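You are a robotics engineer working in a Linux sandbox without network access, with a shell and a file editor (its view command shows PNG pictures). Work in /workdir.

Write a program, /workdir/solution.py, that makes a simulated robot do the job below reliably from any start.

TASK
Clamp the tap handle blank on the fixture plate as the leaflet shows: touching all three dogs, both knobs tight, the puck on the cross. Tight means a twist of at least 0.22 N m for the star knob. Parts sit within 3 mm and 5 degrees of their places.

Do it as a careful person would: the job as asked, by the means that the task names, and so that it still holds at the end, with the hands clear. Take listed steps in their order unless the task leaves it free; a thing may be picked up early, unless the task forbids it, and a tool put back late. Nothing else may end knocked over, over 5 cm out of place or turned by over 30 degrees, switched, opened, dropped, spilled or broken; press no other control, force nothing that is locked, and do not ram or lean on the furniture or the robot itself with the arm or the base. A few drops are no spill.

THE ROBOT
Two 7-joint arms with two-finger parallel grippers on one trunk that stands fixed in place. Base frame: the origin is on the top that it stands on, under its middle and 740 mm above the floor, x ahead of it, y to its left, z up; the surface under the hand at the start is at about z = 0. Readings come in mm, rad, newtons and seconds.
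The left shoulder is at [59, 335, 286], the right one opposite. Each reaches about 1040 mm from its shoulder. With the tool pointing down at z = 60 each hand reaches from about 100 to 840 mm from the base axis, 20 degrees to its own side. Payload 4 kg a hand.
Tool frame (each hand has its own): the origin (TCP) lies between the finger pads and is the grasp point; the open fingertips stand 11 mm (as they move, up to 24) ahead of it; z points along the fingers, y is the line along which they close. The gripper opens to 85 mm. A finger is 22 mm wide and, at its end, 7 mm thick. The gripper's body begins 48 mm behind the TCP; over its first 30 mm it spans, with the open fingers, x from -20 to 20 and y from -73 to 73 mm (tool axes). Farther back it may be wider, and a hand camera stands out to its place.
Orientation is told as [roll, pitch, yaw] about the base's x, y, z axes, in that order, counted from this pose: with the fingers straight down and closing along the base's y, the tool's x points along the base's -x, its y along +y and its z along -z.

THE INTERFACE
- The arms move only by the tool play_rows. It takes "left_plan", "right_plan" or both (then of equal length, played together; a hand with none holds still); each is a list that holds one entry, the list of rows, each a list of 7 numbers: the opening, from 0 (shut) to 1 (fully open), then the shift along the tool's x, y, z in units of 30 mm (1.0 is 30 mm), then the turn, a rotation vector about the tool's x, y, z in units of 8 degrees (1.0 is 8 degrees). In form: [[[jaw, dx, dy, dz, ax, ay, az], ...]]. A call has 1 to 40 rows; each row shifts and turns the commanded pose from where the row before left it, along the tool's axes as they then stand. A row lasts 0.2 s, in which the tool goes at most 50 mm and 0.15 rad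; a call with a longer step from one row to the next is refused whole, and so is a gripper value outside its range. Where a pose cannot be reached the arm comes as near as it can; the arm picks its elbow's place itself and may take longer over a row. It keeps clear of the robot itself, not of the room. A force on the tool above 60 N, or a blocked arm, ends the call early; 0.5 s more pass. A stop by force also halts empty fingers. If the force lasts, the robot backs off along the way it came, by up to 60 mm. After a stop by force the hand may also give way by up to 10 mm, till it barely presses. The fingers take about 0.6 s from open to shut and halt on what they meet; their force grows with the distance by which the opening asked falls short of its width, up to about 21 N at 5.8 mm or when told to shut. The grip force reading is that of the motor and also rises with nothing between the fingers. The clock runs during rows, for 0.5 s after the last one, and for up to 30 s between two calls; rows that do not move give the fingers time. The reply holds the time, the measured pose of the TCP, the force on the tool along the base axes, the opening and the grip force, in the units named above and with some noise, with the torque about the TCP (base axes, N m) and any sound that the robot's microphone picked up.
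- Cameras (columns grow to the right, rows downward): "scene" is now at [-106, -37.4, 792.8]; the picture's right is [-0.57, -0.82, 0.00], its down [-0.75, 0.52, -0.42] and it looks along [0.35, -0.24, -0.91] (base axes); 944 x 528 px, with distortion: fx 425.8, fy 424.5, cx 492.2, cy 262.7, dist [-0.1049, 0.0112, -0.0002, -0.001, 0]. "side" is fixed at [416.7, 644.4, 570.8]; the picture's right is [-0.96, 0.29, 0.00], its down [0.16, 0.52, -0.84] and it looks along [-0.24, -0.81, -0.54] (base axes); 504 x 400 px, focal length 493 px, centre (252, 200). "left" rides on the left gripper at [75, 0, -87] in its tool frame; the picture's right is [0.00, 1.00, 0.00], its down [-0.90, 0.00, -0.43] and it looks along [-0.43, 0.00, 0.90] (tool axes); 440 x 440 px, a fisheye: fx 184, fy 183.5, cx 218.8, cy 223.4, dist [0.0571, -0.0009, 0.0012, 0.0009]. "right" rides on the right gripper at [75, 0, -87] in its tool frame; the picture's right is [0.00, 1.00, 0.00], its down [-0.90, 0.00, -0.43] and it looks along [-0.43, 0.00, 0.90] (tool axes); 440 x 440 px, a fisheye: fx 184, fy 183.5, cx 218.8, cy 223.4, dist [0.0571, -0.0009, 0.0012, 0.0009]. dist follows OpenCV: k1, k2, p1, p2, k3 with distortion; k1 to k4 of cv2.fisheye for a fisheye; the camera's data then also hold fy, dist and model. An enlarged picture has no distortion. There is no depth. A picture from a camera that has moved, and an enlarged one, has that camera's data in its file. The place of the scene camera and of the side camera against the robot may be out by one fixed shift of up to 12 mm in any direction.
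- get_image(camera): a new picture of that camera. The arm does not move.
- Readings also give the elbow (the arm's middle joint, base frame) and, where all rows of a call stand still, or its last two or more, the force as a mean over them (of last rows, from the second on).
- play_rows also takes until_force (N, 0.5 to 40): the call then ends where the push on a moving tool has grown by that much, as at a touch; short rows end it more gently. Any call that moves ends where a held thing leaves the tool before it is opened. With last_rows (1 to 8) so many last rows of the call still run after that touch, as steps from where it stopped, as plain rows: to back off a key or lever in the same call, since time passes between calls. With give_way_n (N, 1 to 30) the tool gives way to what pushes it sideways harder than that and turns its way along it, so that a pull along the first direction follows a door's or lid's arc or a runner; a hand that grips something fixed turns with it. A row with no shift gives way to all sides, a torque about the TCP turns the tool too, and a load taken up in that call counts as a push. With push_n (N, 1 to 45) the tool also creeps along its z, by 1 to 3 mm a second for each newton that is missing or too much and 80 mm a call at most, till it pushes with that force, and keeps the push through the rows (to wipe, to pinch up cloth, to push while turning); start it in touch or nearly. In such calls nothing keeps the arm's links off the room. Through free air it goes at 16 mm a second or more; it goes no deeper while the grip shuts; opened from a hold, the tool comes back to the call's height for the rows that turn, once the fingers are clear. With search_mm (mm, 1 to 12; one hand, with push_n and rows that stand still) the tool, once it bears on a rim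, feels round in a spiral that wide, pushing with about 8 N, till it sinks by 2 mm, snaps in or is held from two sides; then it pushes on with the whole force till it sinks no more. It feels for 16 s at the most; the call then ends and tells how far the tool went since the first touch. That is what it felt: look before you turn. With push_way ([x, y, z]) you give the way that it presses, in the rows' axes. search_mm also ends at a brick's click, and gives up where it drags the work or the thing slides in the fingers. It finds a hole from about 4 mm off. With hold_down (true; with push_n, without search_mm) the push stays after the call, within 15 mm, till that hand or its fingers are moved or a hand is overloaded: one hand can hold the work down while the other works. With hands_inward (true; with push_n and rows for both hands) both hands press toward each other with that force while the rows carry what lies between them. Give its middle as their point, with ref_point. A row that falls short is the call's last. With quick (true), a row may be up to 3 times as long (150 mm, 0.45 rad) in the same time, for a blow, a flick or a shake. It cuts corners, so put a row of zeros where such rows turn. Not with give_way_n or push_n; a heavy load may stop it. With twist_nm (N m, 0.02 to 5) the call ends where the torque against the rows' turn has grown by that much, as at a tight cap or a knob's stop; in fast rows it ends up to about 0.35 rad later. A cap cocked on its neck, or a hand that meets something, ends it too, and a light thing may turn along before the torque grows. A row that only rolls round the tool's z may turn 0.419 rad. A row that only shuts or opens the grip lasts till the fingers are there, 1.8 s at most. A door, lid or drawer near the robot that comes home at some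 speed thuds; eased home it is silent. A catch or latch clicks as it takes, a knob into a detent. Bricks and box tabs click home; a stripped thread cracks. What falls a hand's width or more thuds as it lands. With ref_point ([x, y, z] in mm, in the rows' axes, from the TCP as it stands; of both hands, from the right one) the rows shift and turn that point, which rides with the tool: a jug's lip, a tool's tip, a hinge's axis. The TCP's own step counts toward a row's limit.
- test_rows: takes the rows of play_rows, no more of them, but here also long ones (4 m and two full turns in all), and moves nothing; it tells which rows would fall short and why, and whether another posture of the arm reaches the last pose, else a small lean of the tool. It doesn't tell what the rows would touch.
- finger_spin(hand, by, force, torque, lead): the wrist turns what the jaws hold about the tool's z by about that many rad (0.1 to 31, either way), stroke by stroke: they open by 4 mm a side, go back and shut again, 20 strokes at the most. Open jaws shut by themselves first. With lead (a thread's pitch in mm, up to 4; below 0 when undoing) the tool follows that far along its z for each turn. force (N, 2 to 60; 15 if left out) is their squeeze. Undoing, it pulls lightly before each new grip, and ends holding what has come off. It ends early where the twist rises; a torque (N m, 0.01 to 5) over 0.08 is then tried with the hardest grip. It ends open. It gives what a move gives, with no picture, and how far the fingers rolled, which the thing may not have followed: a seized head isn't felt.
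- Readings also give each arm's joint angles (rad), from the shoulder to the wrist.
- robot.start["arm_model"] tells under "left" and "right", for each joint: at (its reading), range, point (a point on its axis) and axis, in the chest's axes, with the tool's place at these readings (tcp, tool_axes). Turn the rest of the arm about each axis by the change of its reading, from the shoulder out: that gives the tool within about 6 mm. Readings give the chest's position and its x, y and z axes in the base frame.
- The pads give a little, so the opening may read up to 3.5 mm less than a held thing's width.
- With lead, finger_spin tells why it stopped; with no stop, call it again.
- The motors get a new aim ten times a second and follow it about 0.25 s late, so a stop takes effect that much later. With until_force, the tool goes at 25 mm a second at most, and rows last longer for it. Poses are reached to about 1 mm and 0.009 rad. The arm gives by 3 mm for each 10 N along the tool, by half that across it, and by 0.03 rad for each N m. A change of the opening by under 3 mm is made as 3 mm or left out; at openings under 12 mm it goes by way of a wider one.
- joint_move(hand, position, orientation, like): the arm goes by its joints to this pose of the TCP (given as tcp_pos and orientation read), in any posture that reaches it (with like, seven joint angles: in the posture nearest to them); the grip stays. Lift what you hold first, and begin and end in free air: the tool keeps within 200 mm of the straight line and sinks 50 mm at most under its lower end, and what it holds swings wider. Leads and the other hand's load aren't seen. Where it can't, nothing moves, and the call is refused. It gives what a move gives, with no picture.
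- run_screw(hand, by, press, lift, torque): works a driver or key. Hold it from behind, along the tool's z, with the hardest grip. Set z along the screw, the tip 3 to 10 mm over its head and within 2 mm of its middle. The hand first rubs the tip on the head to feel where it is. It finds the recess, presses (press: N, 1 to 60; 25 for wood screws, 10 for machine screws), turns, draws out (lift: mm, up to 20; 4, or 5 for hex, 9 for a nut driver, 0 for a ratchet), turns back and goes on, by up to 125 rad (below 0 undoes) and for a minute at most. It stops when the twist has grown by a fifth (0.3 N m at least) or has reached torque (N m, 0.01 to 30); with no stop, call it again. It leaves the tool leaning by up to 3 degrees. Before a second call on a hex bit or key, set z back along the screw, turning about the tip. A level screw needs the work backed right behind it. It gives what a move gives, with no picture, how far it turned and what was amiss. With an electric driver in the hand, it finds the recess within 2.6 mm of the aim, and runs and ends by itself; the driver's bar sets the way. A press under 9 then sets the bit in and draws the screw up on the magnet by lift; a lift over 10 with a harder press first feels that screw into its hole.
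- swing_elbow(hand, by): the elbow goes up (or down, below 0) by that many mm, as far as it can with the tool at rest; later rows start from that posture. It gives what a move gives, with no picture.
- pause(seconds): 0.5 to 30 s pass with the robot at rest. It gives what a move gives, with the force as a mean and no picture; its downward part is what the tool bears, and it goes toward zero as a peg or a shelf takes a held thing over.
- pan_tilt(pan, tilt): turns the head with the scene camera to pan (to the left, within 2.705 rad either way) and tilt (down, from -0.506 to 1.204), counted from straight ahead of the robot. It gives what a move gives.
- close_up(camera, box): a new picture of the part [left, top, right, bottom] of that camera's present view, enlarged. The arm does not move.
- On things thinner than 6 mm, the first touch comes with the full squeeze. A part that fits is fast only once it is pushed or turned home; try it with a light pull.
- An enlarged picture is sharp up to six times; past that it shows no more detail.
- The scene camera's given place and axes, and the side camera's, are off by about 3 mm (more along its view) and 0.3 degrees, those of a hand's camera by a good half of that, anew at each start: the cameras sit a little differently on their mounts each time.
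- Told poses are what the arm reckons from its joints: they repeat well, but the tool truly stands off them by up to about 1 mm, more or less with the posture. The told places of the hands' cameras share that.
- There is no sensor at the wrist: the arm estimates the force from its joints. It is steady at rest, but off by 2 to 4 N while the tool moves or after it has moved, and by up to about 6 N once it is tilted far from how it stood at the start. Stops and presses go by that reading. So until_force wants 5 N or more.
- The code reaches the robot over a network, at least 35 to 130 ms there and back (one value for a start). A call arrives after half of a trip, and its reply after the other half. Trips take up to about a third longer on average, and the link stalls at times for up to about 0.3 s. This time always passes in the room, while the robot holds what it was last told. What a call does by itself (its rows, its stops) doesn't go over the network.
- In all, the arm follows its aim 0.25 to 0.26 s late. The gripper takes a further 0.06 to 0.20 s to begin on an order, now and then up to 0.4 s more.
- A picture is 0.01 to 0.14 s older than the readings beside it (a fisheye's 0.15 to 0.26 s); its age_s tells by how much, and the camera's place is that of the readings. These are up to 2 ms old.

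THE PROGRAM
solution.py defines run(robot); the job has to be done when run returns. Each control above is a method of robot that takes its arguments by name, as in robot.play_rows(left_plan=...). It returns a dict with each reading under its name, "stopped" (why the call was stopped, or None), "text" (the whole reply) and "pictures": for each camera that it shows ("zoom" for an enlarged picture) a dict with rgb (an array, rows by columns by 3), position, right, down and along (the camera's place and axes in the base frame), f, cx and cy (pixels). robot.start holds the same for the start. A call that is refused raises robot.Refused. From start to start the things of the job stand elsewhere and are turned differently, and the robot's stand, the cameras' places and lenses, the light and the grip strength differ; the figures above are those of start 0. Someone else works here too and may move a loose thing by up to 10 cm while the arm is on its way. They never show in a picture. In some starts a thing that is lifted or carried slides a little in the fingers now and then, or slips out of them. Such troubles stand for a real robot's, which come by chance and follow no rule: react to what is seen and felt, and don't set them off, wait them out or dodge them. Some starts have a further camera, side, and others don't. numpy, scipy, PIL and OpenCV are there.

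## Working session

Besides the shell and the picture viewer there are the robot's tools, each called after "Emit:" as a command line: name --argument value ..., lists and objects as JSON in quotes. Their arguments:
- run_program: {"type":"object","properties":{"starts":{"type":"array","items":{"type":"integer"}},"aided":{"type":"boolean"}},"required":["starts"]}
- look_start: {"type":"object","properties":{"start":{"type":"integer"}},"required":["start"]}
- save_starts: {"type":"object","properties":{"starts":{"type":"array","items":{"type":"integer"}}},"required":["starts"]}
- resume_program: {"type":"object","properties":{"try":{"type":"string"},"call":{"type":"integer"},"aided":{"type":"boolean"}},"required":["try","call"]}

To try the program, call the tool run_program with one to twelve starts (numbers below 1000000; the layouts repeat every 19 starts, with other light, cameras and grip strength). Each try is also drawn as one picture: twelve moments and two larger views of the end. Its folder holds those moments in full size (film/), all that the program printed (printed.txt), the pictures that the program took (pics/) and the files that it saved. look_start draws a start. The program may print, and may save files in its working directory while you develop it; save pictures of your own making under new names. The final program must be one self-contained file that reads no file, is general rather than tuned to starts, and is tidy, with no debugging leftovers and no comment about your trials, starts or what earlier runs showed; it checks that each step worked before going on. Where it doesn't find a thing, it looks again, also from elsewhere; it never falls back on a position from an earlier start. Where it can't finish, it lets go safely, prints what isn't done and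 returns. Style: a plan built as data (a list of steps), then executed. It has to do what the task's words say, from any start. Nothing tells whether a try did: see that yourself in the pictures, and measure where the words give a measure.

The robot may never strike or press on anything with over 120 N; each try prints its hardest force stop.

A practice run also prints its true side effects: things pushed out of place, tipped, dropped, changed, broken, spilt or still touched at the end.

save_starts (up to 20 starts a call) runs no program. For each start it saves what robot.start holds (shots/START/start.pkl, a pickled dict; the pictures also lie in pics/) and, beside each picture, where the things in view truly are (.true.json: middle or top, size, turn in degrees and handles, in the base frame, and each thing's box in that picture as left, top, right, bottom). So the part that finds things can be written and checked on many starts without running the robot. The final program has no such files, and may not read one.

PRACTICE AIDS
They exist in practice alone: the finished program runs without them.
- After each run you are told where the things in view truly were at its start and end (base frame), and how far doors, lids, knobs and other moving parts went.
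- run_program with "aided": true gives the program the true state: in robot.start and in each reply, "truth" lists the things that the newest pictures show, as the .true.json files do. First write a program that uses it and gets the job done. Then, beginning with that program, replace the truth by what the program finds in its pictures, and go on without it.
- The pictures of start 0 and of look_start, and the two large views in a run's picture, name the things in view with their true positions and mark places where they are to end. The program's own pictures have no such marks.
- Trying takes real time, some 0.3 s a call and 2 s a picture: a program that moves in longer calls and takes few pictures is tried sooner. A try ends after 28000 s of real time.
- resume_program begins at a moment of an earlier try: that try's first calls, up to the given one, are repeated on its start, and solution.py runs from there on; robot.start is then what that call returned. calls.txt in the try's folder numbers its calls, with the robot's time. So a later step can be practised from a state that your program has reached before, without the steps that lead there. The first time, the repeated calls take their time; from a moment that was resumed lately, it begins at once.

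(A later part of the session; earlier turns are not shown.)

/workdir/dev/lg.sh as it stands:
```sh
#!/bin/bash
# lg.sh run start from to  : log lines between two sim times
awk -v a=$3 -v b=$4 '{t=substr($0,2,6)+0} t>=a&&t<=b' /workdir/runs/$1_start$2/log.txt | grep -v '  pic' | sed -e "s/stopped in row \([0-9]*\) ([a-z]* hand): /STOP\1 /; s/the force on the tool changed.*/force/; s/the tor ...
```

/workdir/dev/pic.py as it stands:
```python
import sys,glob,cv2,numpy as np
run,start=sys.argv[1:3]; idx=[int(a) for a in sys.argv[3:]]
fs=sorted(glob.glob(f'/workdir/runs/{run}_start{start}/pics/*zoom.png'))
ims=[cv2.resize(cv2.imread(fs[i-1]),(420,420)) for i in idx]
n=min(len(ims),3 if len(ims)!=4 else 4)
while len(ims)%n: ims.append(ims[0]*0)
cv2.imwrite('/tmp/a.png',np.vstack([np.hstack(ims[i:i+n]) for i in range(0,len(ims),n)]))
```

```bash
cd /workdir; python dev/pic.py 022 57 75 76 77 66 67 68; dev/lg.sh 022 57 325 356 220
```

```text
[325.0 c214] R 4 jaw 64 -> [286.9 -172.6 194.4] [0. 0.1 -179.7] F [-0.7 -0.3 -0.1] Tz -0.05 w 64.4 j [0.4 0.1 -0.2 2.2 0. 0.9 -0.6] 
[327.5 c216] R 9 jaw 64 -> [201.2 -114.3 194.8] [0. -0.2 -120.1] F [-0.9 -0.8 -0.6] Tz 0.01 w 64.4 j [0.6 0.1 -0.4 2.2 0. 0.9 0.] 
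[327.5 c217] found blank [240.3 -173.7 35.7] T0.0 h168.2 err [0.3 -0.7 -2.3] trueT0 yaw-12.0 [0.61]
[327.5 c217] STEP snug the blank at (-2, 34.5) cpu 24
[331.8 c218] R 18 jaw 64 -> [229.2 -625.5 333.8] [-0.3 -0.1 119.8] F [0.3 0.1 0.9] Tz -0.04 w 64.4 j [-0.5 0.1 0.6 1.7 -0. 1.4 0.1] 
[337.9 c219] L 28 jaw 71 -> [240.2 -174.3 112.6] [-0.1 0. 168.4] F [0.6 1.1 0.] Tz 0.19 w 71.2 j [1.2 0.7 -0.1 1.5 0.1 1. -1.1] 
[337.9 c220] REVIEW blank moved [-0.7 -0.3 0.] err [-0.4 -1. -2.3] trueT0 yaw-12.0 [0.12, 0.29, 0.23, 0.32, 0.23, 0.71] lost []
[340.4 c221] L 9 jaw 71 UF7.0 -> [238.8 -173.3 73.3] [0. -0.1 167.9] F [2. -0.3 -1.5] Tz 0.14 w 71.2 j [1.2 0.8 -0.1 1.5 0.1 0.9 -1.1] 
[342.3 c222] L 7 jaw 71 UF7.0 -> [240.1 -175. 48.2] [-0.1 -0.1 168.5] F [2.1 0.4 1.2] Tz 0.13 w 71.2 j [1.2 0.8 -0.1 1.5 0.1 0.8 -1.1] 
[343.3 c223] L 2 jaw 71 UF7.0 -> [240.3 -174.2 44.2] [-0.1 -0.1 168.4] F [2.5 0.3 0.4] Tz 0.14 w 71.2 j [1.2 0.8 -0.1 1.5 0.1 0.8 -1.1] 
[344.6 c224] L 4 jaw 71 UF5 -> [238. -186.8 42.8] [-0.2 -0.1 168.4] F [2.4 3.3 -1.7] Tz 0.09 w 72.0 j [1.2 0.9 -0.1 1.5 0.1 0.8 -1.1] 
[346.8 c225] L 8 jaw 71 {'push_n': 6, 'push_way': [-1.0, -0.0]} -> [248. -189.5 42.6] [-0.5 -0.3 168.4] F [-0.2 6.9 0.5] Tz 0.15 w 72.8 j [1.2 0.9 -0.1 1.4 0.1 0.9 -1.1] 
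[347.7 c226] L 2 jaw 71 -> [250.9 -182.8 43.8] [-0.1 0.2 168.4] F [0.4 0.4 0.] Tz 0.23 w 71.2 j [1.2 0.8 -0.1 1.5 0.1 0.8 -1.1] 
[348.9 c227] L 3 jaw 71 -> [250.5 -182.9 109.1] [0. 0.3 168.4] F [1.3 -0.2 0.1] Tz 0.19 w 71.2 j [1.2 0.8 -0.1 1.4 0.1 1. -1.1] 
[348.9 c227] HANDVIEW [377. -195.5 29.] 40
[350.4 c228] L 4 jaw 71 -> [355.4 -194.6 116.8] [-0.1 0. 179.6] F [0.7 0.6 -0.3] Tz 0.12 w 71.2 j [1. 0.9 -0.1 1.2 0. 1.1 -1.1] 
[350.4 c229] HANDVIEW [279.7 -221.3 29.] 40
[351.8 c230] L 4 jaw 71 -> [257.6 -221. 118.1] [0. 0. 179.7] F [0.5 0.5 -0.8] Tz 0.25 w 71.2 j [1.2 0.8 -0.1 1.2 0. 1.1 -1.2] 
[351.8 c231] HANDVIEW [147.5 -194. 29.] 40
[353.5 c232] L 5 jaw 71 -> [129.1 -183.8 117.9] [0.1 -0.1 150.] F [1.4 1. -1.3] Tz 0.04 w 71.2 j [1.3 0.7 -0.2 1.5 0.1 0.9 -1.] 
[353.5 c233] GAPS blank [1.63, 0.67] pic 77
[353.5 c233] INSPECT blank [244.8 -177.9 38.] T0.0 h168.3 {'expected': True}
[355.4 c234] L 6 jaw 71 -> [243.9 -177.2 195.] [0.2 0. -179.6] F [0.8 -0.1 -1.6] Tz -0.11 w 71.2 j [1.2 0.6 -0. 1.3 0. 1.2 -1.2] 
```

View /tmp/a.png

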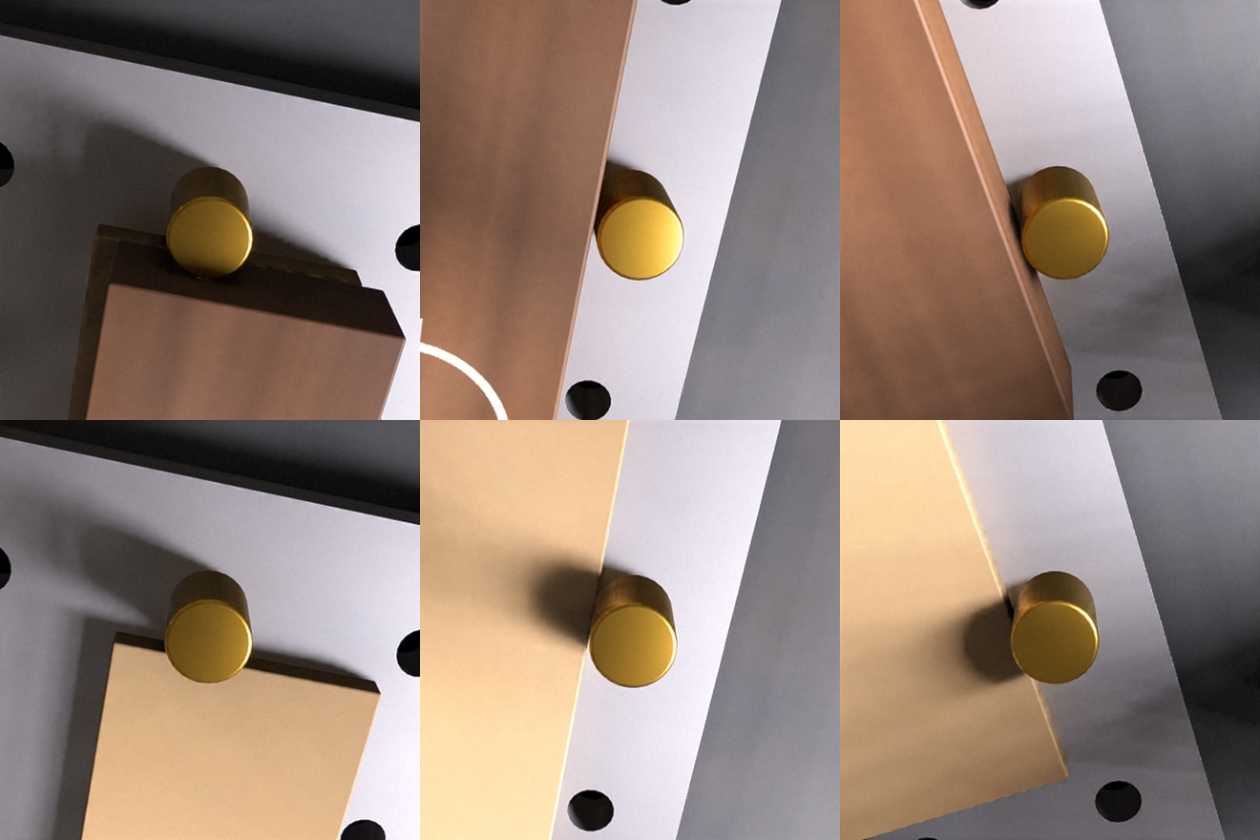

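```bash
cd /workdir; for s in 57 58 59 60 62 64 65 67 71 75; do echo "== $s"; awk '{t=substr($0,2,6)+0} t>=330' runs/022_start$s/log.txt | grep -E 'found dog' | cut -c1-120 | head -5; done; echo; grep -h 'found dog' runs/022_start57/log.txt | cut -c1-120; cat runs/022_start57/calls.txt | sed -n '225,236p' | cut -c1-150; tail -c 600 runs/022_start57/printed.txt
```

```text
== 57
== 58
[ 380.3 c255]   found dog [291.  -54.2  22.7] T4.5 h-1.0 err [ 0.   0.8 -0.3] trueT4 yaw-56.0 [0.52]
[ 421.8 c294]   found dog [291.3 -54.1  22.3] T4.6 h-6.0 err [ 0.3  0.9 -0.7] trueT4 yaw-56.0 [0.53]
[ 465.2 c334]   found dog [291.2 -54.3  22.6] T4.9 h-2.7 err [ 0.2 -0.3 -0.4] trueT4 yaw-56.0 [0.54]
[ 536.2 c399]   found dog [291.2 -53.9  22.7] T4.8 h-2.5 err [ 0.2  1.1 -0.3] trueT4 yaw-56.0 [0.52]
[ 578.1 c438]   found dog [291.1 -54.   22.5] T4.6 h-4.9 err [ 0.1  1.  -0.5] trueT4 yaw-55.0 [0.56]
== 59
[ 490.0 c355]   found dog [290.2 -55.   23.5] T6.0 h-4.4 err [-0.8 -1.   0.5] trueT5 yaw-136.0 [0.48]
[ 533.5 c391]   found dog [290.3 -55.3  22.1] T0.0 h178.9 err [-0.7 -0.3  0.1] trueT1 yaw-131.0 [0.52]
[ 570.9 c424]   found dog [290.1 -55.1  22.9] T5.8 h-2.9 err [-0.9 -1.1 -0.1] trueT5 yaw-137.0 [0.52]
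[ 601.6 c446]   found dog [290.3 -55.6  22. ] T0.0 h-179.5 err [-0.7 -0.6 -0. ] trueT0 yaw-135.0 [0.58]
[ 816.2 c621]   found dog [290.2 -54.8  22.5] T5.1 h-2.9 err [-0.8 -0.8 -0.5] trueT5 yaw-146.0 [0.47]
== 60
[ 406.4 c248]   found dog [ 339.8 -104.5   22.3] T5.9 h-1.9 err [-1.2 -0.5 -0.7] trueT5 yaw-37.0 [0.51]
[ 456.4 c272]   found dog [ 343.1 -105.    30.8] T13.0 h17.2 err [0.1 0.  0.8] trueT13 yaw-17.0 [0.38]
[ 483.2 c292]   found dog [ 340.3 -104.7   22.6] T0.0 h179.6 err [-0.7  0.3  0.6] trueT0 yaw-13.0 [0.66]
== 62
[ 379.9 c264]   found dog [ 341.9 -104.5   23.8] T4.8 h-3.5 err [ 0.9 -0.5  0.8] trueT4 yaw-148.0 [0.54]
[ 437.9 c317]   found dog [ 342.1 -104.8   23.5] T4.8 h-5.5 err [ 1.1 -0.8  0.5] trueT4 yaw-146.0 [0.54]
[ 479.2 c357]   found dog [ 341.8 -104.9   22.3] T4.7 h-4.4 err [ 0.8 -0.9 -0.7] trueT4 yaw-146.0 [0.53]
== 64
[ 359.2 c231]   found dog [ 290.6 -290.1   22.5] T4.0 h-0.7 err [-0.4 -1.1  0.5] trueT3 yaw123.0 [0.63]
[ 373.1 c245]   found dog [ 290.9 -290.4   24.4] T3.1 h0.2 err [-0.1 -1.4  2.4] trueT3 yaw123.0 [0.55]
[ 387.5 c259]   found dog [ 291.3 -290.1   24.4] T4.2 h1.6 err [ 0.3 -1.1  2.4] trueT3 yaw123.0 [0.57]
[ 429.4 c298]   found dog [ 290.5 -290.3   23.8] T3.0 h-3.2 err [-0.5 -1.3  1.8] trueT3 yaw123.0 [0.54]
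[ 471.8 c337]   found dog [ 290.9 -289.6   23. ] T4.1 h-7.7 err [-0.1 -0.6  1. ] trueT3 yaw124.0 [0.57]
== 65
[ 483.0 c300]   found dog [ 272.  -181.    21.4] T5.3 h-5.6 err [ 0.   1.  -1.6] trueT6 yaw-81.0 [0.55]
[ 511.7 c322]   found dog [ 271.7 -180.7   22.1] T0.0 h83.7 err [-0.3  0.3  0.1] trueT0 yaw-79.0 [0.71]
== 67
== 71
== 75

[  90.3 c50]   found dog [401.  197.6  28.9] T0.0 h-5.1 err [ 0.   0.6 -1.1] trueT0 yaw150.0 [0.59]
[  95.3 c54]   found dog [270.8 207.8  18.3] T0.0 h3.1 err [-0.2 -0.2  0.3] trueT0 yaw-172.0 [0.56]
[ 101.2 c58]   found dog [181.5 111.9  30.1] T0.0 h-6.9 err [ 0.5 -0.1  0.1] trueT0 yaw20.0 [0.47]
[ 151.8 c97]   found dog [ 375.1 -195.3   23.5] T0.0 h168.8 err [ 1.1 -0.3  1.5] trueT0 yaw-155.0 [0.72]
[ 179.4 c117]   found dog [ 277.7 -221.    22.9] T0.0 h-167.1 err [0.7 0.  0.9] trueT0 yaw-100.0 [0.77]
[ 211.3 c138]   found dog [ 144.7 -193.1   20.1] T0.0 h-156.5 err [-0.3 -0.1 -1.9] trueT0 yaw74.0 [0.55]
225 346.8 s play_rows
226 347.7 s play_rows
227 348.9 s play_rows
228 350.4 s play_rows
229 350.4 s close_up
230 351.8 s play_rows
231 351.9 s close_up
232 353.5 s play_rows
233 353.6 s close_up
234 355.4 s play_rows
235 355.4 s close_up
236 357.2 s play_rows
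ug the blank at (-2, 34.5)": the blank does not touch all three dogs
539s Trouble with "snug the blank at (-2, 34.5)": the blank does not touch all three dogs
559s Trouble with "snug the blank at (-2, 34.5)": the blank does not touch all three dogs
580s Trouble with "snug the blank at (-2, 34.5)": the blank does not touch all three dogs
586s Not done: snug the blank at (-2, 34.5); put the post at (-90, -65); put the post at (90, -65); put the bar at (-90, -20); put the bar at (90, -20); snug the blank at (-2, 34.5); put the knob at (-90, 
sim 586s real 846s cpu 30s calls 447 pics 145 mem 221 
```

```bash
cd /workdir; dev/lg.sh 022 65 465 730 170 | grep -vE '^\[[ 0-9.]*c[0-9]*\] [LR] [0-9]+ jaw' | cut -c1-170 | head -90
```

```text
[465.3 c282] GAPS blank [0.3, 0.95, -0.06] pic 91
[465.3 c282] INSPECT blank [231.3 -142. 38.] T0.0 h175.9 {'expected': True}
[468.9 c286] found blank [232.3 -143.1 38.4] T0.0 h175.8 err [0.3 0.9 0.4] trueT0 yaw-4.0 [0.63]
[468.9 c286] PRINT Trouble with "snug the blank at (-2, 34.5)": the blank does not touch all three dogs
[468.9 c286] STEP snug the blank at (-2, 34.5) cpu 28
[468.9 c286] HANDVIEW [364.6 -142.1 29.] 40
[471.7 c288] HANDVIEW [271.6 -180.5 29.] 40
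[473.4 c290] HANDVIEW [136.9 -170.8 29.] 40
[475.3 c292] GAPS blank [0.39, 0.63, 0.09] pic 96
[477.9 c294] REVIEW blank moved [-0.3 -0.7 0.] err [-1. 1.3 -0.] trueT0 yaw-4.0 [0.56, 0.42, 0.1, 0.44, 0.65] lost ['dog [271.6 -180.5 22.2] T0.0 h175.9']
[477.9 c294] PRINT Trouble with "snug the blank at (-2, 34.5)": something has moved at the blank
[477.9 c294] HANDVIEW [271.6 -180.5 20.] 131.31370849898477
[479.2 c296] INSPECT dog [269.7 -180.8 17.2] T0.0 h0.0 {}
[483.0 c300] identify 0.55 dog [272. -181. 21.4] T5.3 h-5.6
[483.0 c300] found dog [272. -181. 21.4] T5.3 h-5.6 err [0. 1. -1.6] trueT6 yaw-81.0 [0.55]
[483.0 c300] STEP put the dog at (-45, 70) cpu 29
[483.0 c300] PICK left dog [272. -181. 21.4] T5.3 h-5.6 cost 3.3 width 16 lean 5 0 to [271.6 -180.5 18.]
[486.2 c302] REVIEW dog moved [-0.2 0.6 0.] err [-0.2 1.7 -1.6] trueT6 yaw-81.0 [0.28, 0.54, 0.65] lost []
[495.5 c309] HOLD dog shift [0. 0. 0.] turn [0. 0. 0.] | old err [-0.4 1.5 -0.7] trueT1 yaw-79.0 | new err [-0.4 1.5 -0.7] trueT1 yaw-79.0 sup 0.55 0.55 pic 102
[503.7 c315] LOWER left 11.4 plate moved [-0.4 -0.3] 0.14
[506.6 c316] SEARCH sank 12.5
[509.0 c318] INSPECT dog [272. -180. 21.2] T0.0 h85.6 {'expected': np.True_}
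[511.7 c322] found dog [271.7 -180.7 22.1] T0.0 h83.7 err [-0.3 0.3 0.1] trueT0 yaw-79.0 [0.71]
[511.7 c322] STEP snug the blank at (-2, 34.5) cpu 30
[511.7 c322] HANDVIEW [364.3 -142.1 29.] 40
[512.9 c324] HANDVIEW [271.4 -180.7 29.] 40
[514.4 c326] HANDVIEW [136.7 -171.3 29.] 40
[516.1 c328] GAPS blank [0.28, 1.05, 0.03] pic 108
[519.4 c330] REVIEW blank moved [0.1 1.1 0.] err [-1. 0.7 -0.] trueT0 yaw-4.0 [0.45, 0.4, 0.39, 0.64, 0.44] lost []
[530.1 c337] HANDVIEW [364.3 -142.1 29.] 40
[531.5 c339] HANDVIEW [271.4 -180.7 29.] 40
[533.4 c341] HANDVIEW [136.7 -171.3 29.] 40
[535.1 c343] GAPS blank [0.62, 0.55, 0.09] pic 112
[535.1 c343] INSPECT blank [231. -142.3 38.] T0.0 h176.0 {'expected': True}
[538.8 c347] found blank [231.5 -142.8 36.6] T0.0 h175.8 err [-0.5 1.2 -1.4] trueT0 yaw-4.0 [0.7]
[538.8 c347] PRINT Trouble with "snug the blank at (-2, 34.5)": the blank does not touch all three dogs
[538.8 c347] STEP snug the blank at (-2, 34.5) cpu 31
[538.8 c347] HANDVIEW [364.3 -142.1 29.] 40
[541.5 c349] HANDVIEW [271.4 -180.7 29.] 40
[543.2 c351] HANDVIEW [136.7 -171.3 29.] 40
[544.9 c353] GAPS blank [0.56, 0.57, 0.1] pic 117
[544.9 c353] STEP put the post at (-90, -65) cpu 31
[544.9 c353] PICK right post [241.3 272. 31.7] T42.8 h-159.9 cost 5.8 width 22 lean 13 30 to [325.7 -49.2 18.]
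[558.7 c356] REVIEW post moved [0.4 0.1 0.] err [-0.3 0.2 0.7] trueT43 yaw20.0 [0.62, 0.0] lost []
[571.1 c363] HOLD post shift [0. 0. 0.] turn [0. 0. 0.] | old err [0.5 0.4 -0.] trueT1 yaw-7.0 | new err [0.5 0.4 -0.] trueT1 yaw-7.0 sup 0.54 0.55 pic 119
[578.6 c368] LOWER left -0.2 plate moved [0.2 0.4] -0.03
[581.2 c370] INSPECT post [325.9 -49.4 27.1] T0.0 h161.2 {'expected': np.True_}
[584.7 c374] found post [325.5 -49. 28.] T0.0 h162.4 err [-0.5 1. 1.] trueT0 yaw-6.0 [0.73]
[584.7 c374] STEP put the post at (90, -65) cpu 32
[584.7 c374] PARK ['post [196.7 139. 14.2] T98.9 h67.8']
[584.7 c374] PICK right post [196.7 139. 14.2] T98.9 h67.8 cost 3.5 width 22 lean 16 15 to [269.1 -56.1 29.]
[588.7 c376] REVIEW post moved [0.6 0.1 0.] err [0.3 0.1 -0.8] trueT100 yaw39.0 [0.58, 0.0] lost []
[600.6 c383] HOLD post shift [0. 0. 0.] turn [0. 0. 0.] | old err [0.1 -0.3 -0.4] trueT91 yaw-15.0 | new err [0.1 -0.3 -0.4] trueT91 yaw-15.0 sup 0.49 0.51 pic 124
[607.5 c388] LOWER left -0.4 plate moved [0.2 0.4] 0.03
[609.7 c390] INSPECT post [262.3 -61.6 28.6] T89.7 h-139.1 {'expected': np.False_}
[612.8 c394] identify 0.72 post [260.8 -60.7 28.8] T89.8 h134.4
[612.8 c394] found post [260.8 -60.7 28.8] T89.8 h134.4 err [-0.2 0.3 -0.2] trueT90 yaw-49.0 [0.71]
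[612.8 c394] STEP put the post at (90, -65) cpu 34
[612.8 c394] PICK left post [260.8 -60.7 28.8] T89.8 h134.4 cost 12.8 width 22 lean 30 60 to [146.5 -35.9 18.]
[624.1 c397] REVIEW post moved [-0.3 0.5 0.] err [-0.5 0.8 -0.2] trueT90 yaw-49.0 [0.31, 0.11, 0.29, 0.74] lost []
[637.4 c404] HOLD post shift [0. 0. 0.] turn [0. 0. 0.] | old err [-0.4 0.3 -0.1] trueT1 yaw-142.0 | new err [-0.4 0.3 -0.1] trueT1 yaw-142.0 sup 0.65 0.64 pic 129
[645.5 c410] LOWER left 12.2 plate moved [-0.6 -0.8] 0.05
[648.3 c411] SEARCH sank 12.9
[651.5 c413] INSPECT post [146. -37. 26.9] T0.0 h-153.8 {'expected': np.True_}
[658.4 c417] found post [145.6 -37. 27.] T0.0 h-158.6 err [-0.4 0. 0.] trueT0 yaw-142.0 [0.77]
[658.4 c417] STEP put the bar at (-90, -20) cpu 35
[658.4 c417] PICK left bar [355.1 -291.7 26.7] T0.0 h-0.6 cost 1.7 width 24 lean 0 0 to [322.3 -94. 50.]
[661.4 c419] REVIEW bar moved [-1.7 0.5 0.] err [-1.6 0.7 -1.3] trueT0 yaw-91.0 [0.75, 0.31, 0.0] lost []
[673.1 c426] HOLD bar shift [0. 0. 0.] turn [0. 0. 0.] | old err [-0.5 0.8 -0.5] trueT0 yaw177.0 | new err [-0.5 0.8 -0.5] trueT0 yaw177.0 sup 0.74 0.75 pic 134
[678.9 c431] LOWER left -0.9 plate moved [0.4 0.1] -0.1
[681.0 c433] INSPECT bar [323.5 -89.4 55.1] T0.0 h-93.7 {'expected': np.True_}
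[684.1 c437] found bar [323.5 -89.3 55.4] T0.0 h-93.6 err [-0.5 0.7 -0.6] trueT0 yaw177.0 [0.75]
[684.1 c437] STEP put the bar at (90, -20) cpu 35
[684.1 c437] PICK left bar [235. -290. 28.1] T0.0 h-0.5 cost 1.3 width 24 lean 0 0 to [143.2 -81.4 50.]
[687.0 c439] REVIEW bar moved [-0.5 -0.1 -0.] err [-0.5 -0.1 0.1] trueT0 yaw-91.0 [0.68, 0.0] lost []
[698.7 c446] HOLD bar shift [0. 0. 0.] turn [0. 0. 0.] | old err [-0.5 -0.8 1.2] trueT0 yaw176.0 | new err [-0.5 -0.8 1.2] trueT0 yaw176.0 sup 0.74 0.75 pic 139
[704.3 c451] LOWER left 0.4 plate moved [0. -0.3] 0.03
[706.5 c453] INSPECT bar [143.8 -77.9 56.4] T0.0 h-94.2 {'expected': np.True_}
[710.0 c457] found bar [143.8 -76.9 55.8] T0.0 h-94.2 err [-0.2 1.1 -0.2] trueT0 yaw176.0 [0.74]
[710.0 c457] STEP snug the blank at (-2, 34.5) cpu 36
[710.0 c457] HANDVIEW [364.5 -142.3 29.] 40
[712.1 c459] HANDVIEW [271.6 -180.9 29.] 40
[713.6 c461] HANDVIEW [136.9 -171.5 29.] 40
[715.4 c463] GAPS blank [0.12, -0.02, -0.18] pic 145
[715.4 c463] STEP put the knob at (-90, -20) cpu 36
[715.4 c463] PICK left knob [359.9 300.8 23.8] T0.0 h-29.9 cost 2.6 width 37.5 lean 0 0 to [322.7 -94.3 69.]
[720.6 c465] REVIEW knob moved [0.1 -0.3 0.] err [0. 0.5 -0.2] trueT0 yaw90.0 [0.56, 0.59, 0.0] lost []
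```

```bash
cd /workdir; dev/lg.sh 022 65 720 1140 200 | grep -vE '^\[[ 0-9.]*c[0-9]*\] [LR] [0-9]+ jaw' | cut -c1-170 | head -70
```

```text
[720.6 c465] REVIEW knob moved [0.1 -0.3 0.] err [0. 0.5 -0.2] trueT0 yaw90.0 [0.56, 0.59, 0.0] lost []
[732.7 c472] HOLD knob shift [0. 0. 0.] turn [0. 0. 0.] | old err [0.2 -1. -0.2] trueT0 yaw-4.0 | new err [0.2 -1. -0.2] trueT0 yaw-4.0 sup 0.53 0.5 pic 147
[737.5 c477] LOWER left 0.5 plate moved [0.1 0.7] 0.04
[754.7 c478] SEARCH sank 0.8
[759.5 c480] THREAD True
[761.6 c482] INSPECT knob [322.3 -94.6 79.9] T0.0 h58.4 {'expected': np.True_}
[765.2 c486] found knob [322.5 -93.5 80.1] T0.0 h58.2 err [-0.5 0.5 0.1] trueT0 yaw-122.0 [0.64]
[765.2 c486] STEP put the knob at (90, -20) cpu 36
[765.2 c486] PICK left knob [390. 169.6 23.5] T0.0 h-85.1 cost 1.4 width 37.5 lean 0 0 to [143.3 -81.1 69.]
[767.3 c488] REVIEW knob moved [0.1 0.1 0.] err [0.1 0.7 -0.5] trueT0 yaw-85.0 [0.61, 0.0] lost []
[779.1 c495] HOLD knob shift [0. 0. 0.] turn [0. 0. 0.] | old err [-0.1 -0.2 0.5] trueT1 yaw-124.0 | new err [-0.1 -0.2 0.5] trueT1 yaw-124.0 sup 0.58 0.61 pic 152
[783.8 c500] LOWER left 0.1 plate moved [0.3 -0.3] 0.05
[797.3 c501] SEARCH sank 0.0
[802.1 c503] THREAD True
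[804.7 c505] INSPECT knob [143.3 -82. 80.1] T0.0 h-7.2 {'expected': np.True_}
[810.8 c509] found knob [143. -81.1 80.] T0.0 h-7.1 err [-0. 0.9 -0.] trueT0 yaw113.0 [0.64]
[810.8 c509] STEP tighten the knob at (-90, -20) cpu 37
[814.2 c511] REVIEW knob moved [-0.4 0. 0.] err [-0.7 0.3 0.1] trueT0 yaw-122.0 [0.43, 0.18, 0.18, 0.04, 0.01, 0.15, 0.55, 0.0] lost []
[932.0 c558] INSPECT knob [323.1 -93.8 73.5] T0.0 h7.6 {'expected': True}
[937.9 c562] found knob [322.8 -93.3 73.3] T0.0 h7.3 err [-0.2 0.7 0.3] trueT0 yaw8.0 [0.64]
[937.9 c562] STEP tighten the knob at (90, -20) cpu 37
[941.3 c564] REVIEW knob moved [-0.1 -0.5 0.] err [-0.1 0.4 -0.] trueT0 yaw113.0 [0.24, 0.01, 0.01, 0.01, 0.32, 0.6, 0.0] lost []
[1040.2 c605] INSPECT knob [143.5 -81.4 73.5] T0.0 h120.7 {'expected': True}
[1042.9 c609] found knob [143.2 -81.2 73.6] T0.0 h120.2 err [-0.8 0.8 0.6] trueT0 yaw-119.0 [0.65]
[1042.9 c609] STEP put the puck at (-2, 34.5) cpu 38
[1042.9 c609] PICK left puck [364.3 359.2 15.1] T37.7 h57.8 cost 5.6 width 30 lean 11 30 to [231.6 -142.1 50.]
[1046.7 c611] REVIEW puck moved [-0.4 -0.2 -0.] err [-0.1 0. 0.1] trueT38 yaw80.0 [0.67, 0.0] lost []
[1059.4 c618] HOLD puck shift [0. 0. 0.] turn [0. 0. 0.] | old err [-0.4 -0.1 0.6] trueT1 yaw169.0 | new err [-0.4 -0.1 0.6] trueT1 yaw169.0 sup 0.61 0.61 pic 163
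[1065.1 c623] LOWER left 0.3 plate moved [-0.1 0.2] 0.12
[1067.3 c625] INSPECT puck [231.8 -143.1 58.3] T0.0 h-168.8 {'expected': np.True_}
[1070.8 c629] found puck [232.1 -144.6 63.4] T0.0 h-170.5 err [0.1 -1.6 5.4] trueT0 yaw169.0 [0.64]
[1070.8 c629] STEP put the puck at (-2, 34.5) cpu 39
[1070.8 c629] PICK left puck [232.1 -144.6 63.4] T0.0 h-170.5 cost 0.8 width 30 lean 0 0 to [231.6 -142. 50.]
[1072.6 c631] REVIEW puck moved [1.4 1.2 0.] err [1.5 -0.5 5.4] trueT0 yaw169.0 [0.21, 0.11, 0.48] lost []
[1081.6 c638] HOLD puck shift [-2.3 0. 6.4] turn [0. 0. 0.] | old err [1.8 -1.1 5.3] trueT0 yaw171.0 | new err [-0.4 -0.3 -1.1] trueT0 yaw171.0 sup 0.61 0.61 pic 168
[1087.3 c643] LOWER left -0.9 plate moved [0.1 0.1] -0.19
[1089.5 c645] INSPECT puck [231.7 -142.1 57.1] T0.0 h160.9 {'expected': np.True_}
[1092.4 c649] found puck [230.3 -143.7 59.] T0.0 h161.2 err [-1.7 -1.7 1.] trueT0 yaw170.0 [0.7]
[1092.4 c649] STEP put the puck at (-2, 34.5) cpu 39
[1092.4 c649] PICK left puck [230.3 -143.7 59.] T0.0 h161.2 cost 0.8 width 30 lean 0 0 to [231.6 -141.8 50.]
[1094.2 c651] REVIEW puck moved [2. 1.6 0.] err [0.3 -0.1 1.] trueT0 yaw170.0 [0.23, 0.18, 0.69] lost []
[1103.2 c658] HOLD puck shift [0. 0. 0.] turn [0. 0. 0.] | old err [0.2 -0.8 1.5] trueT0 yaw169.0 | new err [0.2 -0.8 1.5] trueT0 yaw169.0 sup 0.62 0.64 pic 173
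[1108.8 c663] LOWER left 1.2 plate moved [-0.2 -0.2] 0.01
[1111.2 c665] INSPECT puck [231.4 -142.2 59.2] T0.0 h130.7 {'expected': np.True_}
[1113.7 c669] found puck [231.5 -141.3 57.9] T0.0 h134.2 err [0.5 0.7 -0.1] trueT0 yaw168.0 [0.67]
[1113.7 c669] STEP check the plate at (0, 0) cpu 40
[1113.7 c669] OVERVIEW
[1120.3 c679] HANDVIEW [231.4 -142. 20.] 220
[1124.3 c681] INSPECT blank [222.9 -129.2 32.] T0.0 h178.0 {}
[1129.3 c685] identify 0.5 blank [223.1 -132.8 37.8] T0.0 h178.8
[1129.3 c685] found blank [223.1 -132.8 37.8] T0.0 h178.8 err [0.1 1.2 -0.2] trueT0 yaw-1.0 [0.32]
[1129.3 c685] STEP check the plate at (0, 0) cpu 42
[1129.3 c685] OVERVIEW
[1135.5 c695] PRINT The blank is clamped.
```

View /workdir/runs/022_start65/film.png

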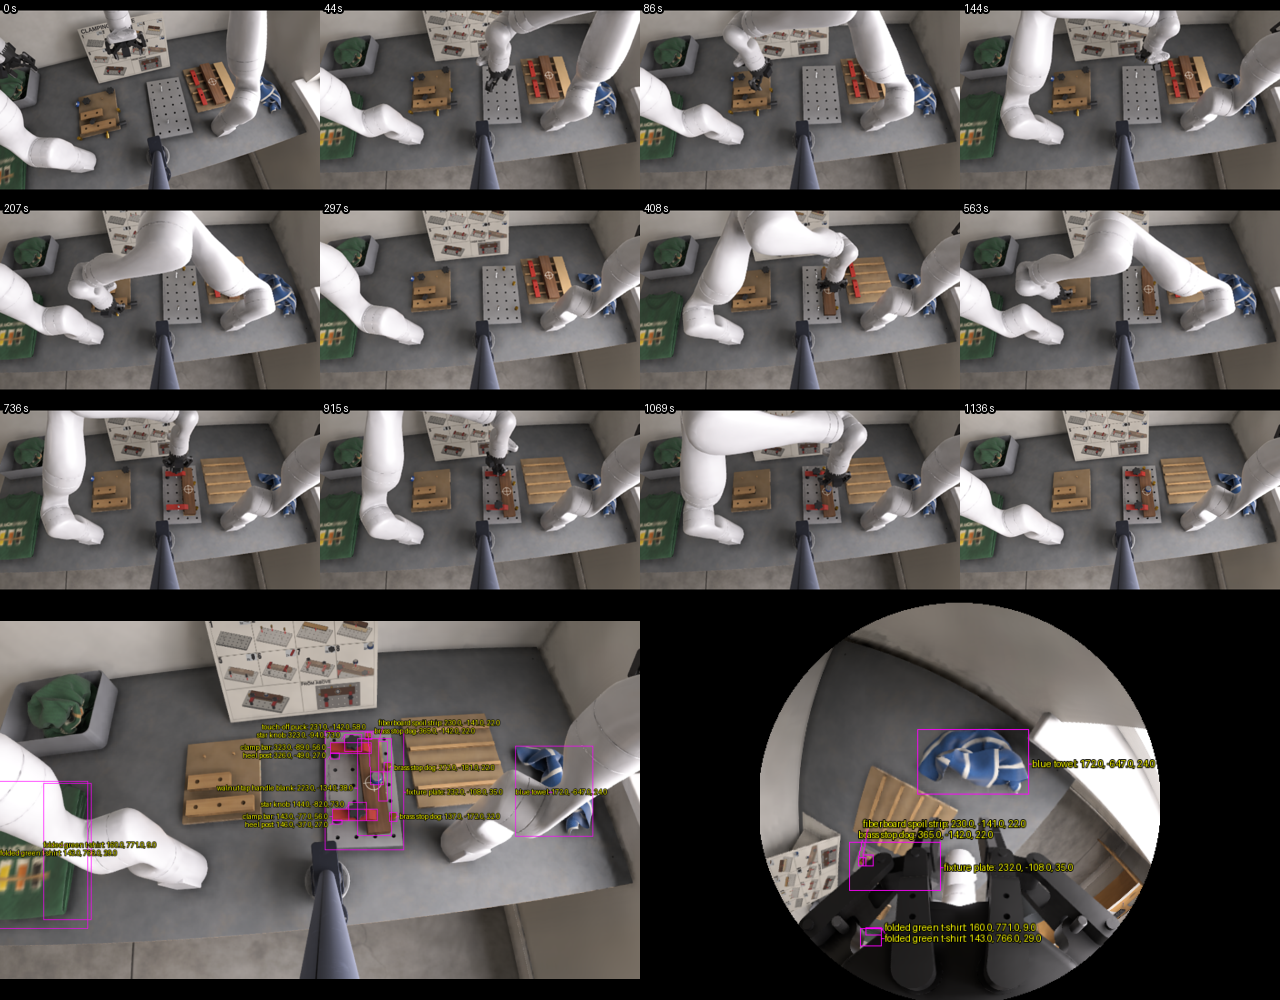

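```bash
cd /workdir; grep -E '  pic 1(4[3-9]|5[0-9]|6[0-4]) ' runs/022_start65/log.txt | cut -c1-30 | tr '\n' ' '; python dev/pic.py 022 65 148 149 150 153 154 155 156 157 158; dev/lg.sh 022 65 715 760 190 | grep -E 'jaw' | cut -c1-190
```

```text
[ 712.1 c459]    pic 143 {'cam [ 713.6 c461]    pic 144 {'cam [ 715.4 c463]    pic 145 {'cam [ 720.6 c465]    pic 146 {'cam [ 732.7 c472]    pic 147 {'cam [ 732.7 c473]    pic 148 {'cam [ 763.5 c484]    pic 149 {'cam [ 765.2 c486]    pic 150 {'cam [ 767.3 c488]    pic 151 {'cam [ 779.1 c495]    pic 152 {'cam [ 779.1 c496]    pic 153 {'cam [ 807.5 c507]    pic 154 {'cam [ 810.8 c509]    pic 155 {'cam [ 814.2 c511]    pic 156 {'cam [ 935.2 c560]    pic 157 {'cam [ 937.9 c562]    pic 158 {'cam [ 941.3 c564]    pic 159 {'cam [1041.2 c607]    pic 160 {'cam [1042.9 c609]    pic 161 {'cam [1046.7 c611]    pic 162 {'cam [1059.4 c618]    pic 163 {'cam [1059.4 c619]    pic 164 {'cam [715.4 c462] L 5 jaw 33 -> [125.7 -151.9 117.1] [0. 0.1 120.1] F [0.8 0.5 0.4] Tz 0.1 w 33.1 j [1.3 0.6 -0.2 1.6 0.2 0.9 -0.5] 
[720.6 c464] L 22 jaw 47 -> [361.5 300.7 111.4] [-0.1 -0.3 -90.] F [-0.6 0.5 1.6] Tz 0.03 w 46.4 j [0.5 0.3 0.5 2.3 -0.3 0.6 -1.3] 
[723.1 c466] L 9 jaw 47 UF7.0 -> [359.5 300.6 70.9] [-0.2 0.3 -90.1] F [0.2 -0.5 1.3] Tz 0.18 w 46.4 j [0.4 0.4 0.4 2.3 -0.4 0.5 -1.2] 
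[724.9 c467] L 6 jaw 47 UF7.0 -> [360. 300.9 46.5] [0.2 -0.2 -90.1] F [-0.5 0.8 1.2] Tz 0.24 w 46.4 j [0.3 0.5 0.3 2.3 -0.5 0.4 -1.2] 
[726.6 c468] L 1 jaw 0 -> [359.9 300.9 46.4] [0.2 -0.2 -90.1] F [-0.8 1. 1.4] Tz 0.24 w 37.4 j [0.3 0.5 0.3 2.3 -0.5 0.4 -1.2] 
[728.0 c469] L 4 jaw 0 UF12 -> [360.2 300.6 61.4] [0.2 -0.2 -90.1] F [0.1 0.7 -0.1] Tz 0.16 w 37.4 j [0.4 0.5 0.4 2.3 -0.4 0.4 -1.2] 
[729.1 c470] L 3 jaw 0 -> [359.8 300.6 122.2] [0.2 0.1 -90.1] F [-0.3 0.1 -0.4] Tz 0.08 w 37.4 j [0.5 0.3 0.5 2.3 -0.3 0.6 -1.4] 
[732.7 c471] L 14 jaw 0 -> [323.5 -94.9 122.5] [0.2 -0.1 176.1] F [-1.1 0.3 0.6] Tz 0.21 w 37.4 j [1. 0.6 0.1 1.6 -0. 0.9 -0.9] 
[734.0 c474] L 2 jaw 0 -> [323. -93.6 122.6] [-0.3 0. 176.1] F [-1.2 0. 0.5] Tz 0.21 w 37.4 j [1.1 0.6 0.1 1.6 -0. 0.9 -0.9] 
[735.4 c475] L 4 jaw 0 UF7.0 -> [323.1 -93.3 109.7] [0.2 -0.1 176.1] F [-1. 1.3 0.1] Tz 0.04 w 37.4 j [1. 0.7 0.1 1.6 -0. 0.9 -0.9] 
[736.4 c476] L 2 jaw 0 -> [323.4 -93.5 106.9] [-0.3 0. 175.6] F [-0.6 1.1 -0.4] Tz 0.01 w 37.4 j [1. 0.7 0.1 1.6 -0. 0.9 -0.9] 
[737.5 c477] L 3 jaw 0 UF6 -> [323.4 -94.3 103.7] [0.2 0. 176.1] F [-0.4 -0.6 0.7] Tz 0.0 w 37.4 j [1. 0.7 0.1 1.6 -0. 0.9 -0.9] STOP3 force
[754.7 c478] L 3 jaw 0 {'push_n': 6, 'search_mm': 3, 'push_way': [-1.0]} -> [323.5 -94.1 102.9] [0.9 -0.7 177.3] F [-1.5 -1.5 1.4] Tz 0.07 w 37.4 j [1. 0.7 0. 1.6 -0.1 0.9 -0.9] 
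[758.4 c479] L 5 jaw 0 {'push_n': 5} -> [322.3 -94.6 102.6] [0.2 0.9 58.5] F [-3.1 -1. 5.] Tz 0.06 w 37.4 j [0.7 0.7 -0.5 1.6 0.4 0.9 0.8] 
[759.5 c480] L 3 jaw 0 UF6 -> [322.3 -94.6 102.6] [0.2 0.9 58.4] F [-0.1 0.1 1.1] Tz 0.02 w 37.4 j [0.7 0.7 -0.5 1.6 0.4 0.9 0.8] STOP3 force
```

View /tmp/a.png

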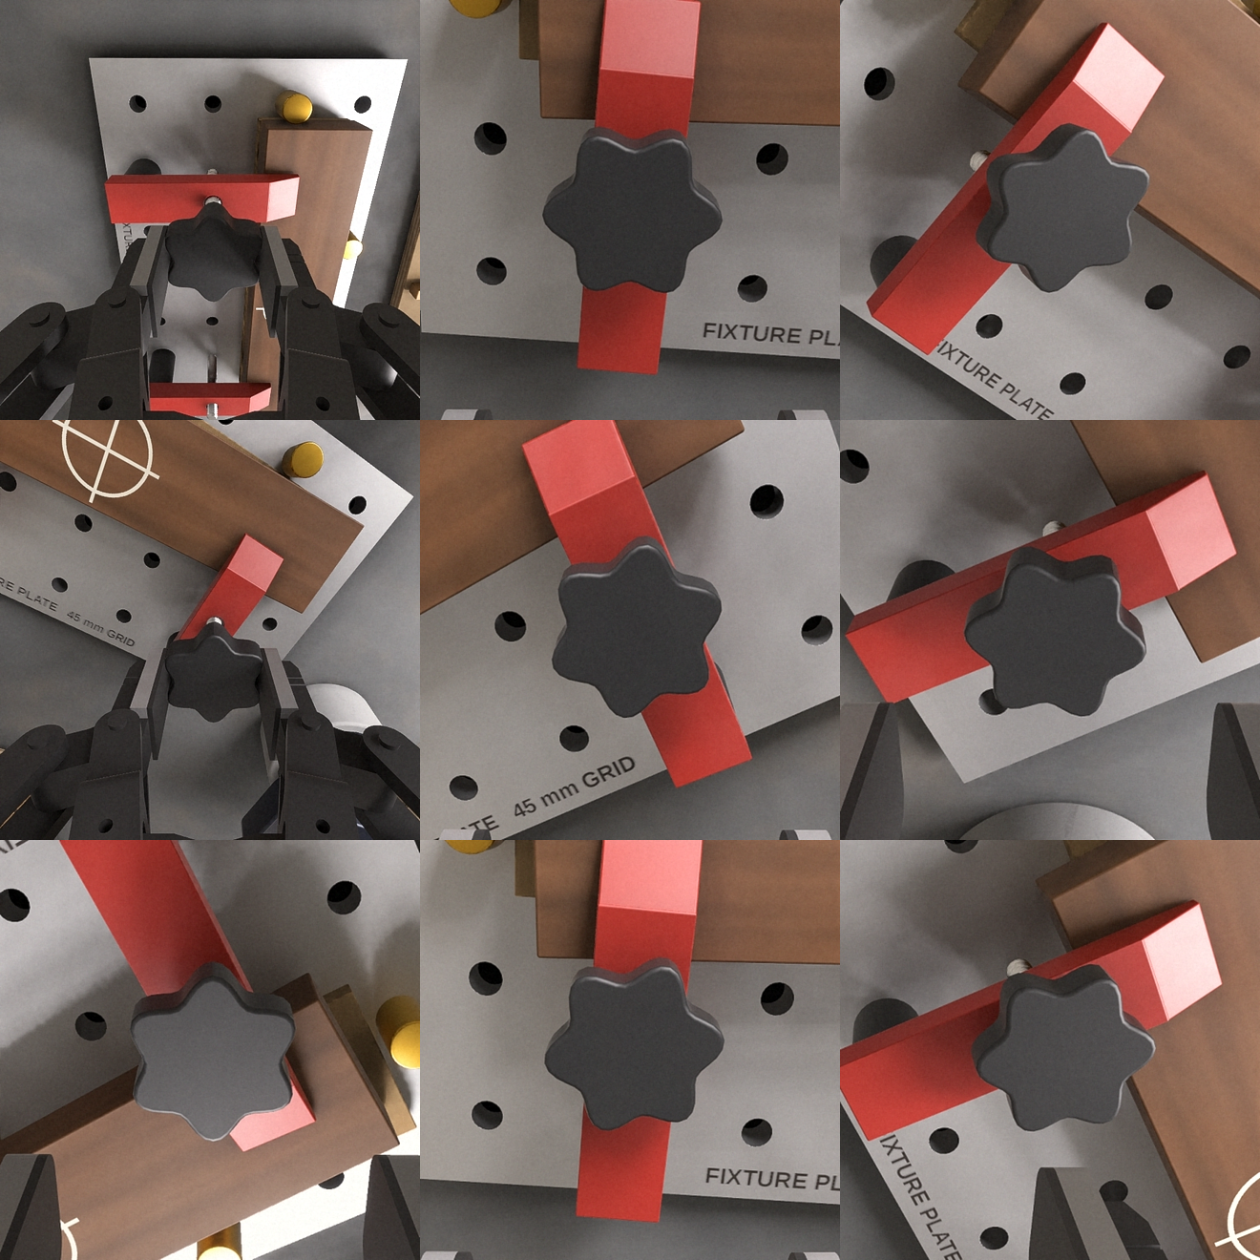

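```bash
cd /workdir; dev/lg.sh 022 71 615 1300 200 | grep -E 'STEP|SEARCH|THREAD|REVIEW|found|PRINT|GAPS' | cut -c1-150 | head -48; ls dev; 
```

```text
[618.1 c396] found bar [188.7 -31.7 54.9] T0.0 h-105.6 err [0.7 -0.7 -1.1] trueT0 yaw164.0 [0.77]
[618.1 c396] STEP snug the blank at (-2, 34.5) cpu 38
[623.4 c402] GAPS blank [0.22, 0.21, 0.13] pic 126
[623.4 c402] STEP put the knob at (-90, -20) cpu 38
[627.3 c404] REVIEW knob moved [0.5 -0.2 0.] err [1.2 0.1 -0.9] trueT0 yaw-12.0 [0.62, 0.0] lost []
[658.3 c417] SEARCH sank 0.0
[663.1 c419] THREAD True
[669.0 c425] found knob [360.6 -84. 80.2] T0.0 h46.3 err [0.6 0. 0.2] trueT0 yaw166.0 [0.68]
[669.0 c425] STEP put the knob at (90, -20) cpu 38
[671.2 c427] REVIEW knob moved [-0.3 -0.3 0.] err [1. -0.2 -0.3] trueT0 yaw-145.0 [0.66, 0.0] lost []
[705.0 c441] SEARCH sank -0.5
[709.7 c443] THREAD True
[718.1 c449] found knob [187.3 -35.3 79.6] T0.0 h-12.7 err [0.3 -0.3 -0.4] trueT0 yaw107.0 [0.7]
[718.1 c449] STEP tighten the knob at (-90, -20) cpu 39
[721.2 c451] REVIEW knob moved [1.1 0.2 0.] err [1.4 -0.7 0.2] trueT0 yaw166.0 [0.31, 0.09, 0.05, 0.14, 0.39, 0.61, 0.0] lost []
[860.9 c506] found knob [360.2 -83.2 73.] T0.0 h164.0 err [0.2 -0.2 -0.] trueT0 yaw-76.0 [0.66]
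[860.9 c506] STEP tighten the knob at (90, -20) cpu 39
[869.4 c509] REVIEW knob moved [0.3 0.3 0.] err [0.6 -0. -0.4] trueT0 yaw107.0 [0.13, 0.01, 0.02, 0.03, 0.38, 0.63, 0.0] lost []
[983.0 c557] found knob [187.6 -34.4 72.4] T0.0 h45.1 err [0.6 -0.4 -0.6] trueT0 yaw-135.0 [0.62]
[983.0 c557] STEP put the puck at (-2, 34.5) cpu 40
[985.4 c559] REVIEW puck moved [0.4 -1.1 -0.] err [0.3 -1.2 -0.] trueT40 yaw-82.0 [0.77, 0.0] lost []
[1009.7 c578] found puck [261.3 -114.3 58.4] T0.0 h104.1 err [0.3 -2.3 0.4] trueT0 yaw-67.0 [0.72]
[1009.7 c578] STEP put the puck at (-2, 34.5) cpu 41
[1011.4 c580] REVIEW puck moved [1.1 1.5 -0.] err [1.3 -0.8 0.4] trueT0 yaw-67.0 [0.35, 0.05, 0.2, 0.7] lost []
[1030.9 c598] found puck [261.6 -114.5 58.4] T0.0 h146.3 err [0.6 -2.5 0.4] trueT0 yaw-62.0 [0.66]
[1030.9 c598] STEP put the puck at (-2, 34.5) cpu 41
[1032.6 c600] REVIEW puck moved [1.3 1.8 0.] err [1.9 -0.7 0.4] trueT0 yaw-62.0 [0.32, 0.15, 0.2, 0.69] lost []
[1052.9 c619] found puck [262.6 -115.3 58.5] T0.0 h177.8 err [0.6 -2.3 0.5] trueT0 yaw-62.0 [0.68]
[1052.9 c619] STEP put the puck at (-2, 34.5) cpu 42
[1054.6 c621] REVIEW puck moved [0.8 1.7 0.] err [1.4 -0.6 0.5] trueT0 yaw-62.0 [0.61, 0.34, 0.22, 0.68] lost []
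[1073.5 c639] found puck [261.1 -115. 59.1] T0.0 h162.6 err [1.1 -2. 1.1] trueT0 yaw-56.0 [0.67]
[1073.5 c639] STEP put the puck at (-2, 34.5) cpu 43
[1075.4 c641] REVIEW puck moved [0.9 1.6 0.] err [2. -0.4 1.1] trueT0 yaw-56.0 [0.43, 0.21, 0.06, 0.23, 0.7] lost []
[1095.8 c660] found puck [261.3 -115.1 58.3] T0.0 h163.7 err [1.3 -3.1 0.3] trueT0 yaw-68.0 [0.66]
[1095.8 c660] STEP put the puck at (-2, 34.5) cpu 43
[1097.5 c662] REVIEW puck moved [0.3 1.8 0.] err [1.6 -1.3 0.3] trueT0 yaw-68.0 [0.59, 0.41, 0.23, 0.7] lost []
[1116.7 c680] found puck [261.8 -113.8 58.5] T0.0 h162.6 err [0.8 -2.8 0.5] trueT0 yaw-61.0 [0.68]
[1116.7 c680] STEP put the puck at (-2, 34.5) cpu 44
[1118.7 c682] REVIEW puck moved [0.9 2.1 0.] err [1.7 -0.7 0.5] trueT0 yaw-61.0 [0.61, 0.33, 0.05, 0.17, 0.69] lost []
[1138.4 c700] found puck [260.8 -113.9 59.4] T0.0 h161.7 err [-0.2 -1.9 1.4] trueT0 yaw-77.0 [0.62]
[1138.4 c700] STEP put the puck at (-2, 34.5) cpu 45
[1140.3 c702] REVIEW puck moved [1.8 2.3 0.] err [1.6 0.4 1.4] trueT0 yaw-77.0 [0.59, 0.39, 0.06, 0.17, 0.69] lost []
[1159.7 c720] found puck [261. -114.3 59.] T0.0 h162.2 err [1. -2.3 1.] trueT0 yaw-87.0 [0.67]
[1159.7 c720] STEP put the puck at (-2, 34.5) cpu 45
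[1161.4 c722] REVIEW puck moved [1.2 1.8 0.] err [2.2 -0.5 1.] trueT0 yaw-87.0 [0.47, 0.23, 0.19, 0.69] lost []
[1180.4 c740] found puck [262. -113.9 58.7] T0.0 h158.3 err [1. -2.9 0.7] trueT0 yaw-84.0 [0.74]
[1180.4 c740] STEP put the puck at (-2, 34.5) cpu 46
[1182.4 c742] REVIEW puck moved [0.3 2.1 0.] err [1.3 -0.8 0.7] trueT0 yaw-84.0 [0.58, 0.36, 0.19, 0.7] lost []
__pycache__
base.py
build.sh
c1.py
calib.pkl
data.py
deploy.sh
e1.py
e2.py
e3.py
e4.py
e5.py
e6.py
e7.py
e8.py
ed.py
harness.py
kin0.py
lg.sh
mkworlds.py
mont.py
o0.txt
o1.txt
ov.py
pic.py
small.pkl
sol.py
t1.py
t10.py
t11.py
t12.py
t13.py
t14.py
t2.py
t3.py
t4.py
t5.py
t6.py
t7.py
t8.py
t9.py
td.py
tp.py
tq.py
tr.py
truth.py
vt.py
worlds0.pkl
worlds1.pkl
```

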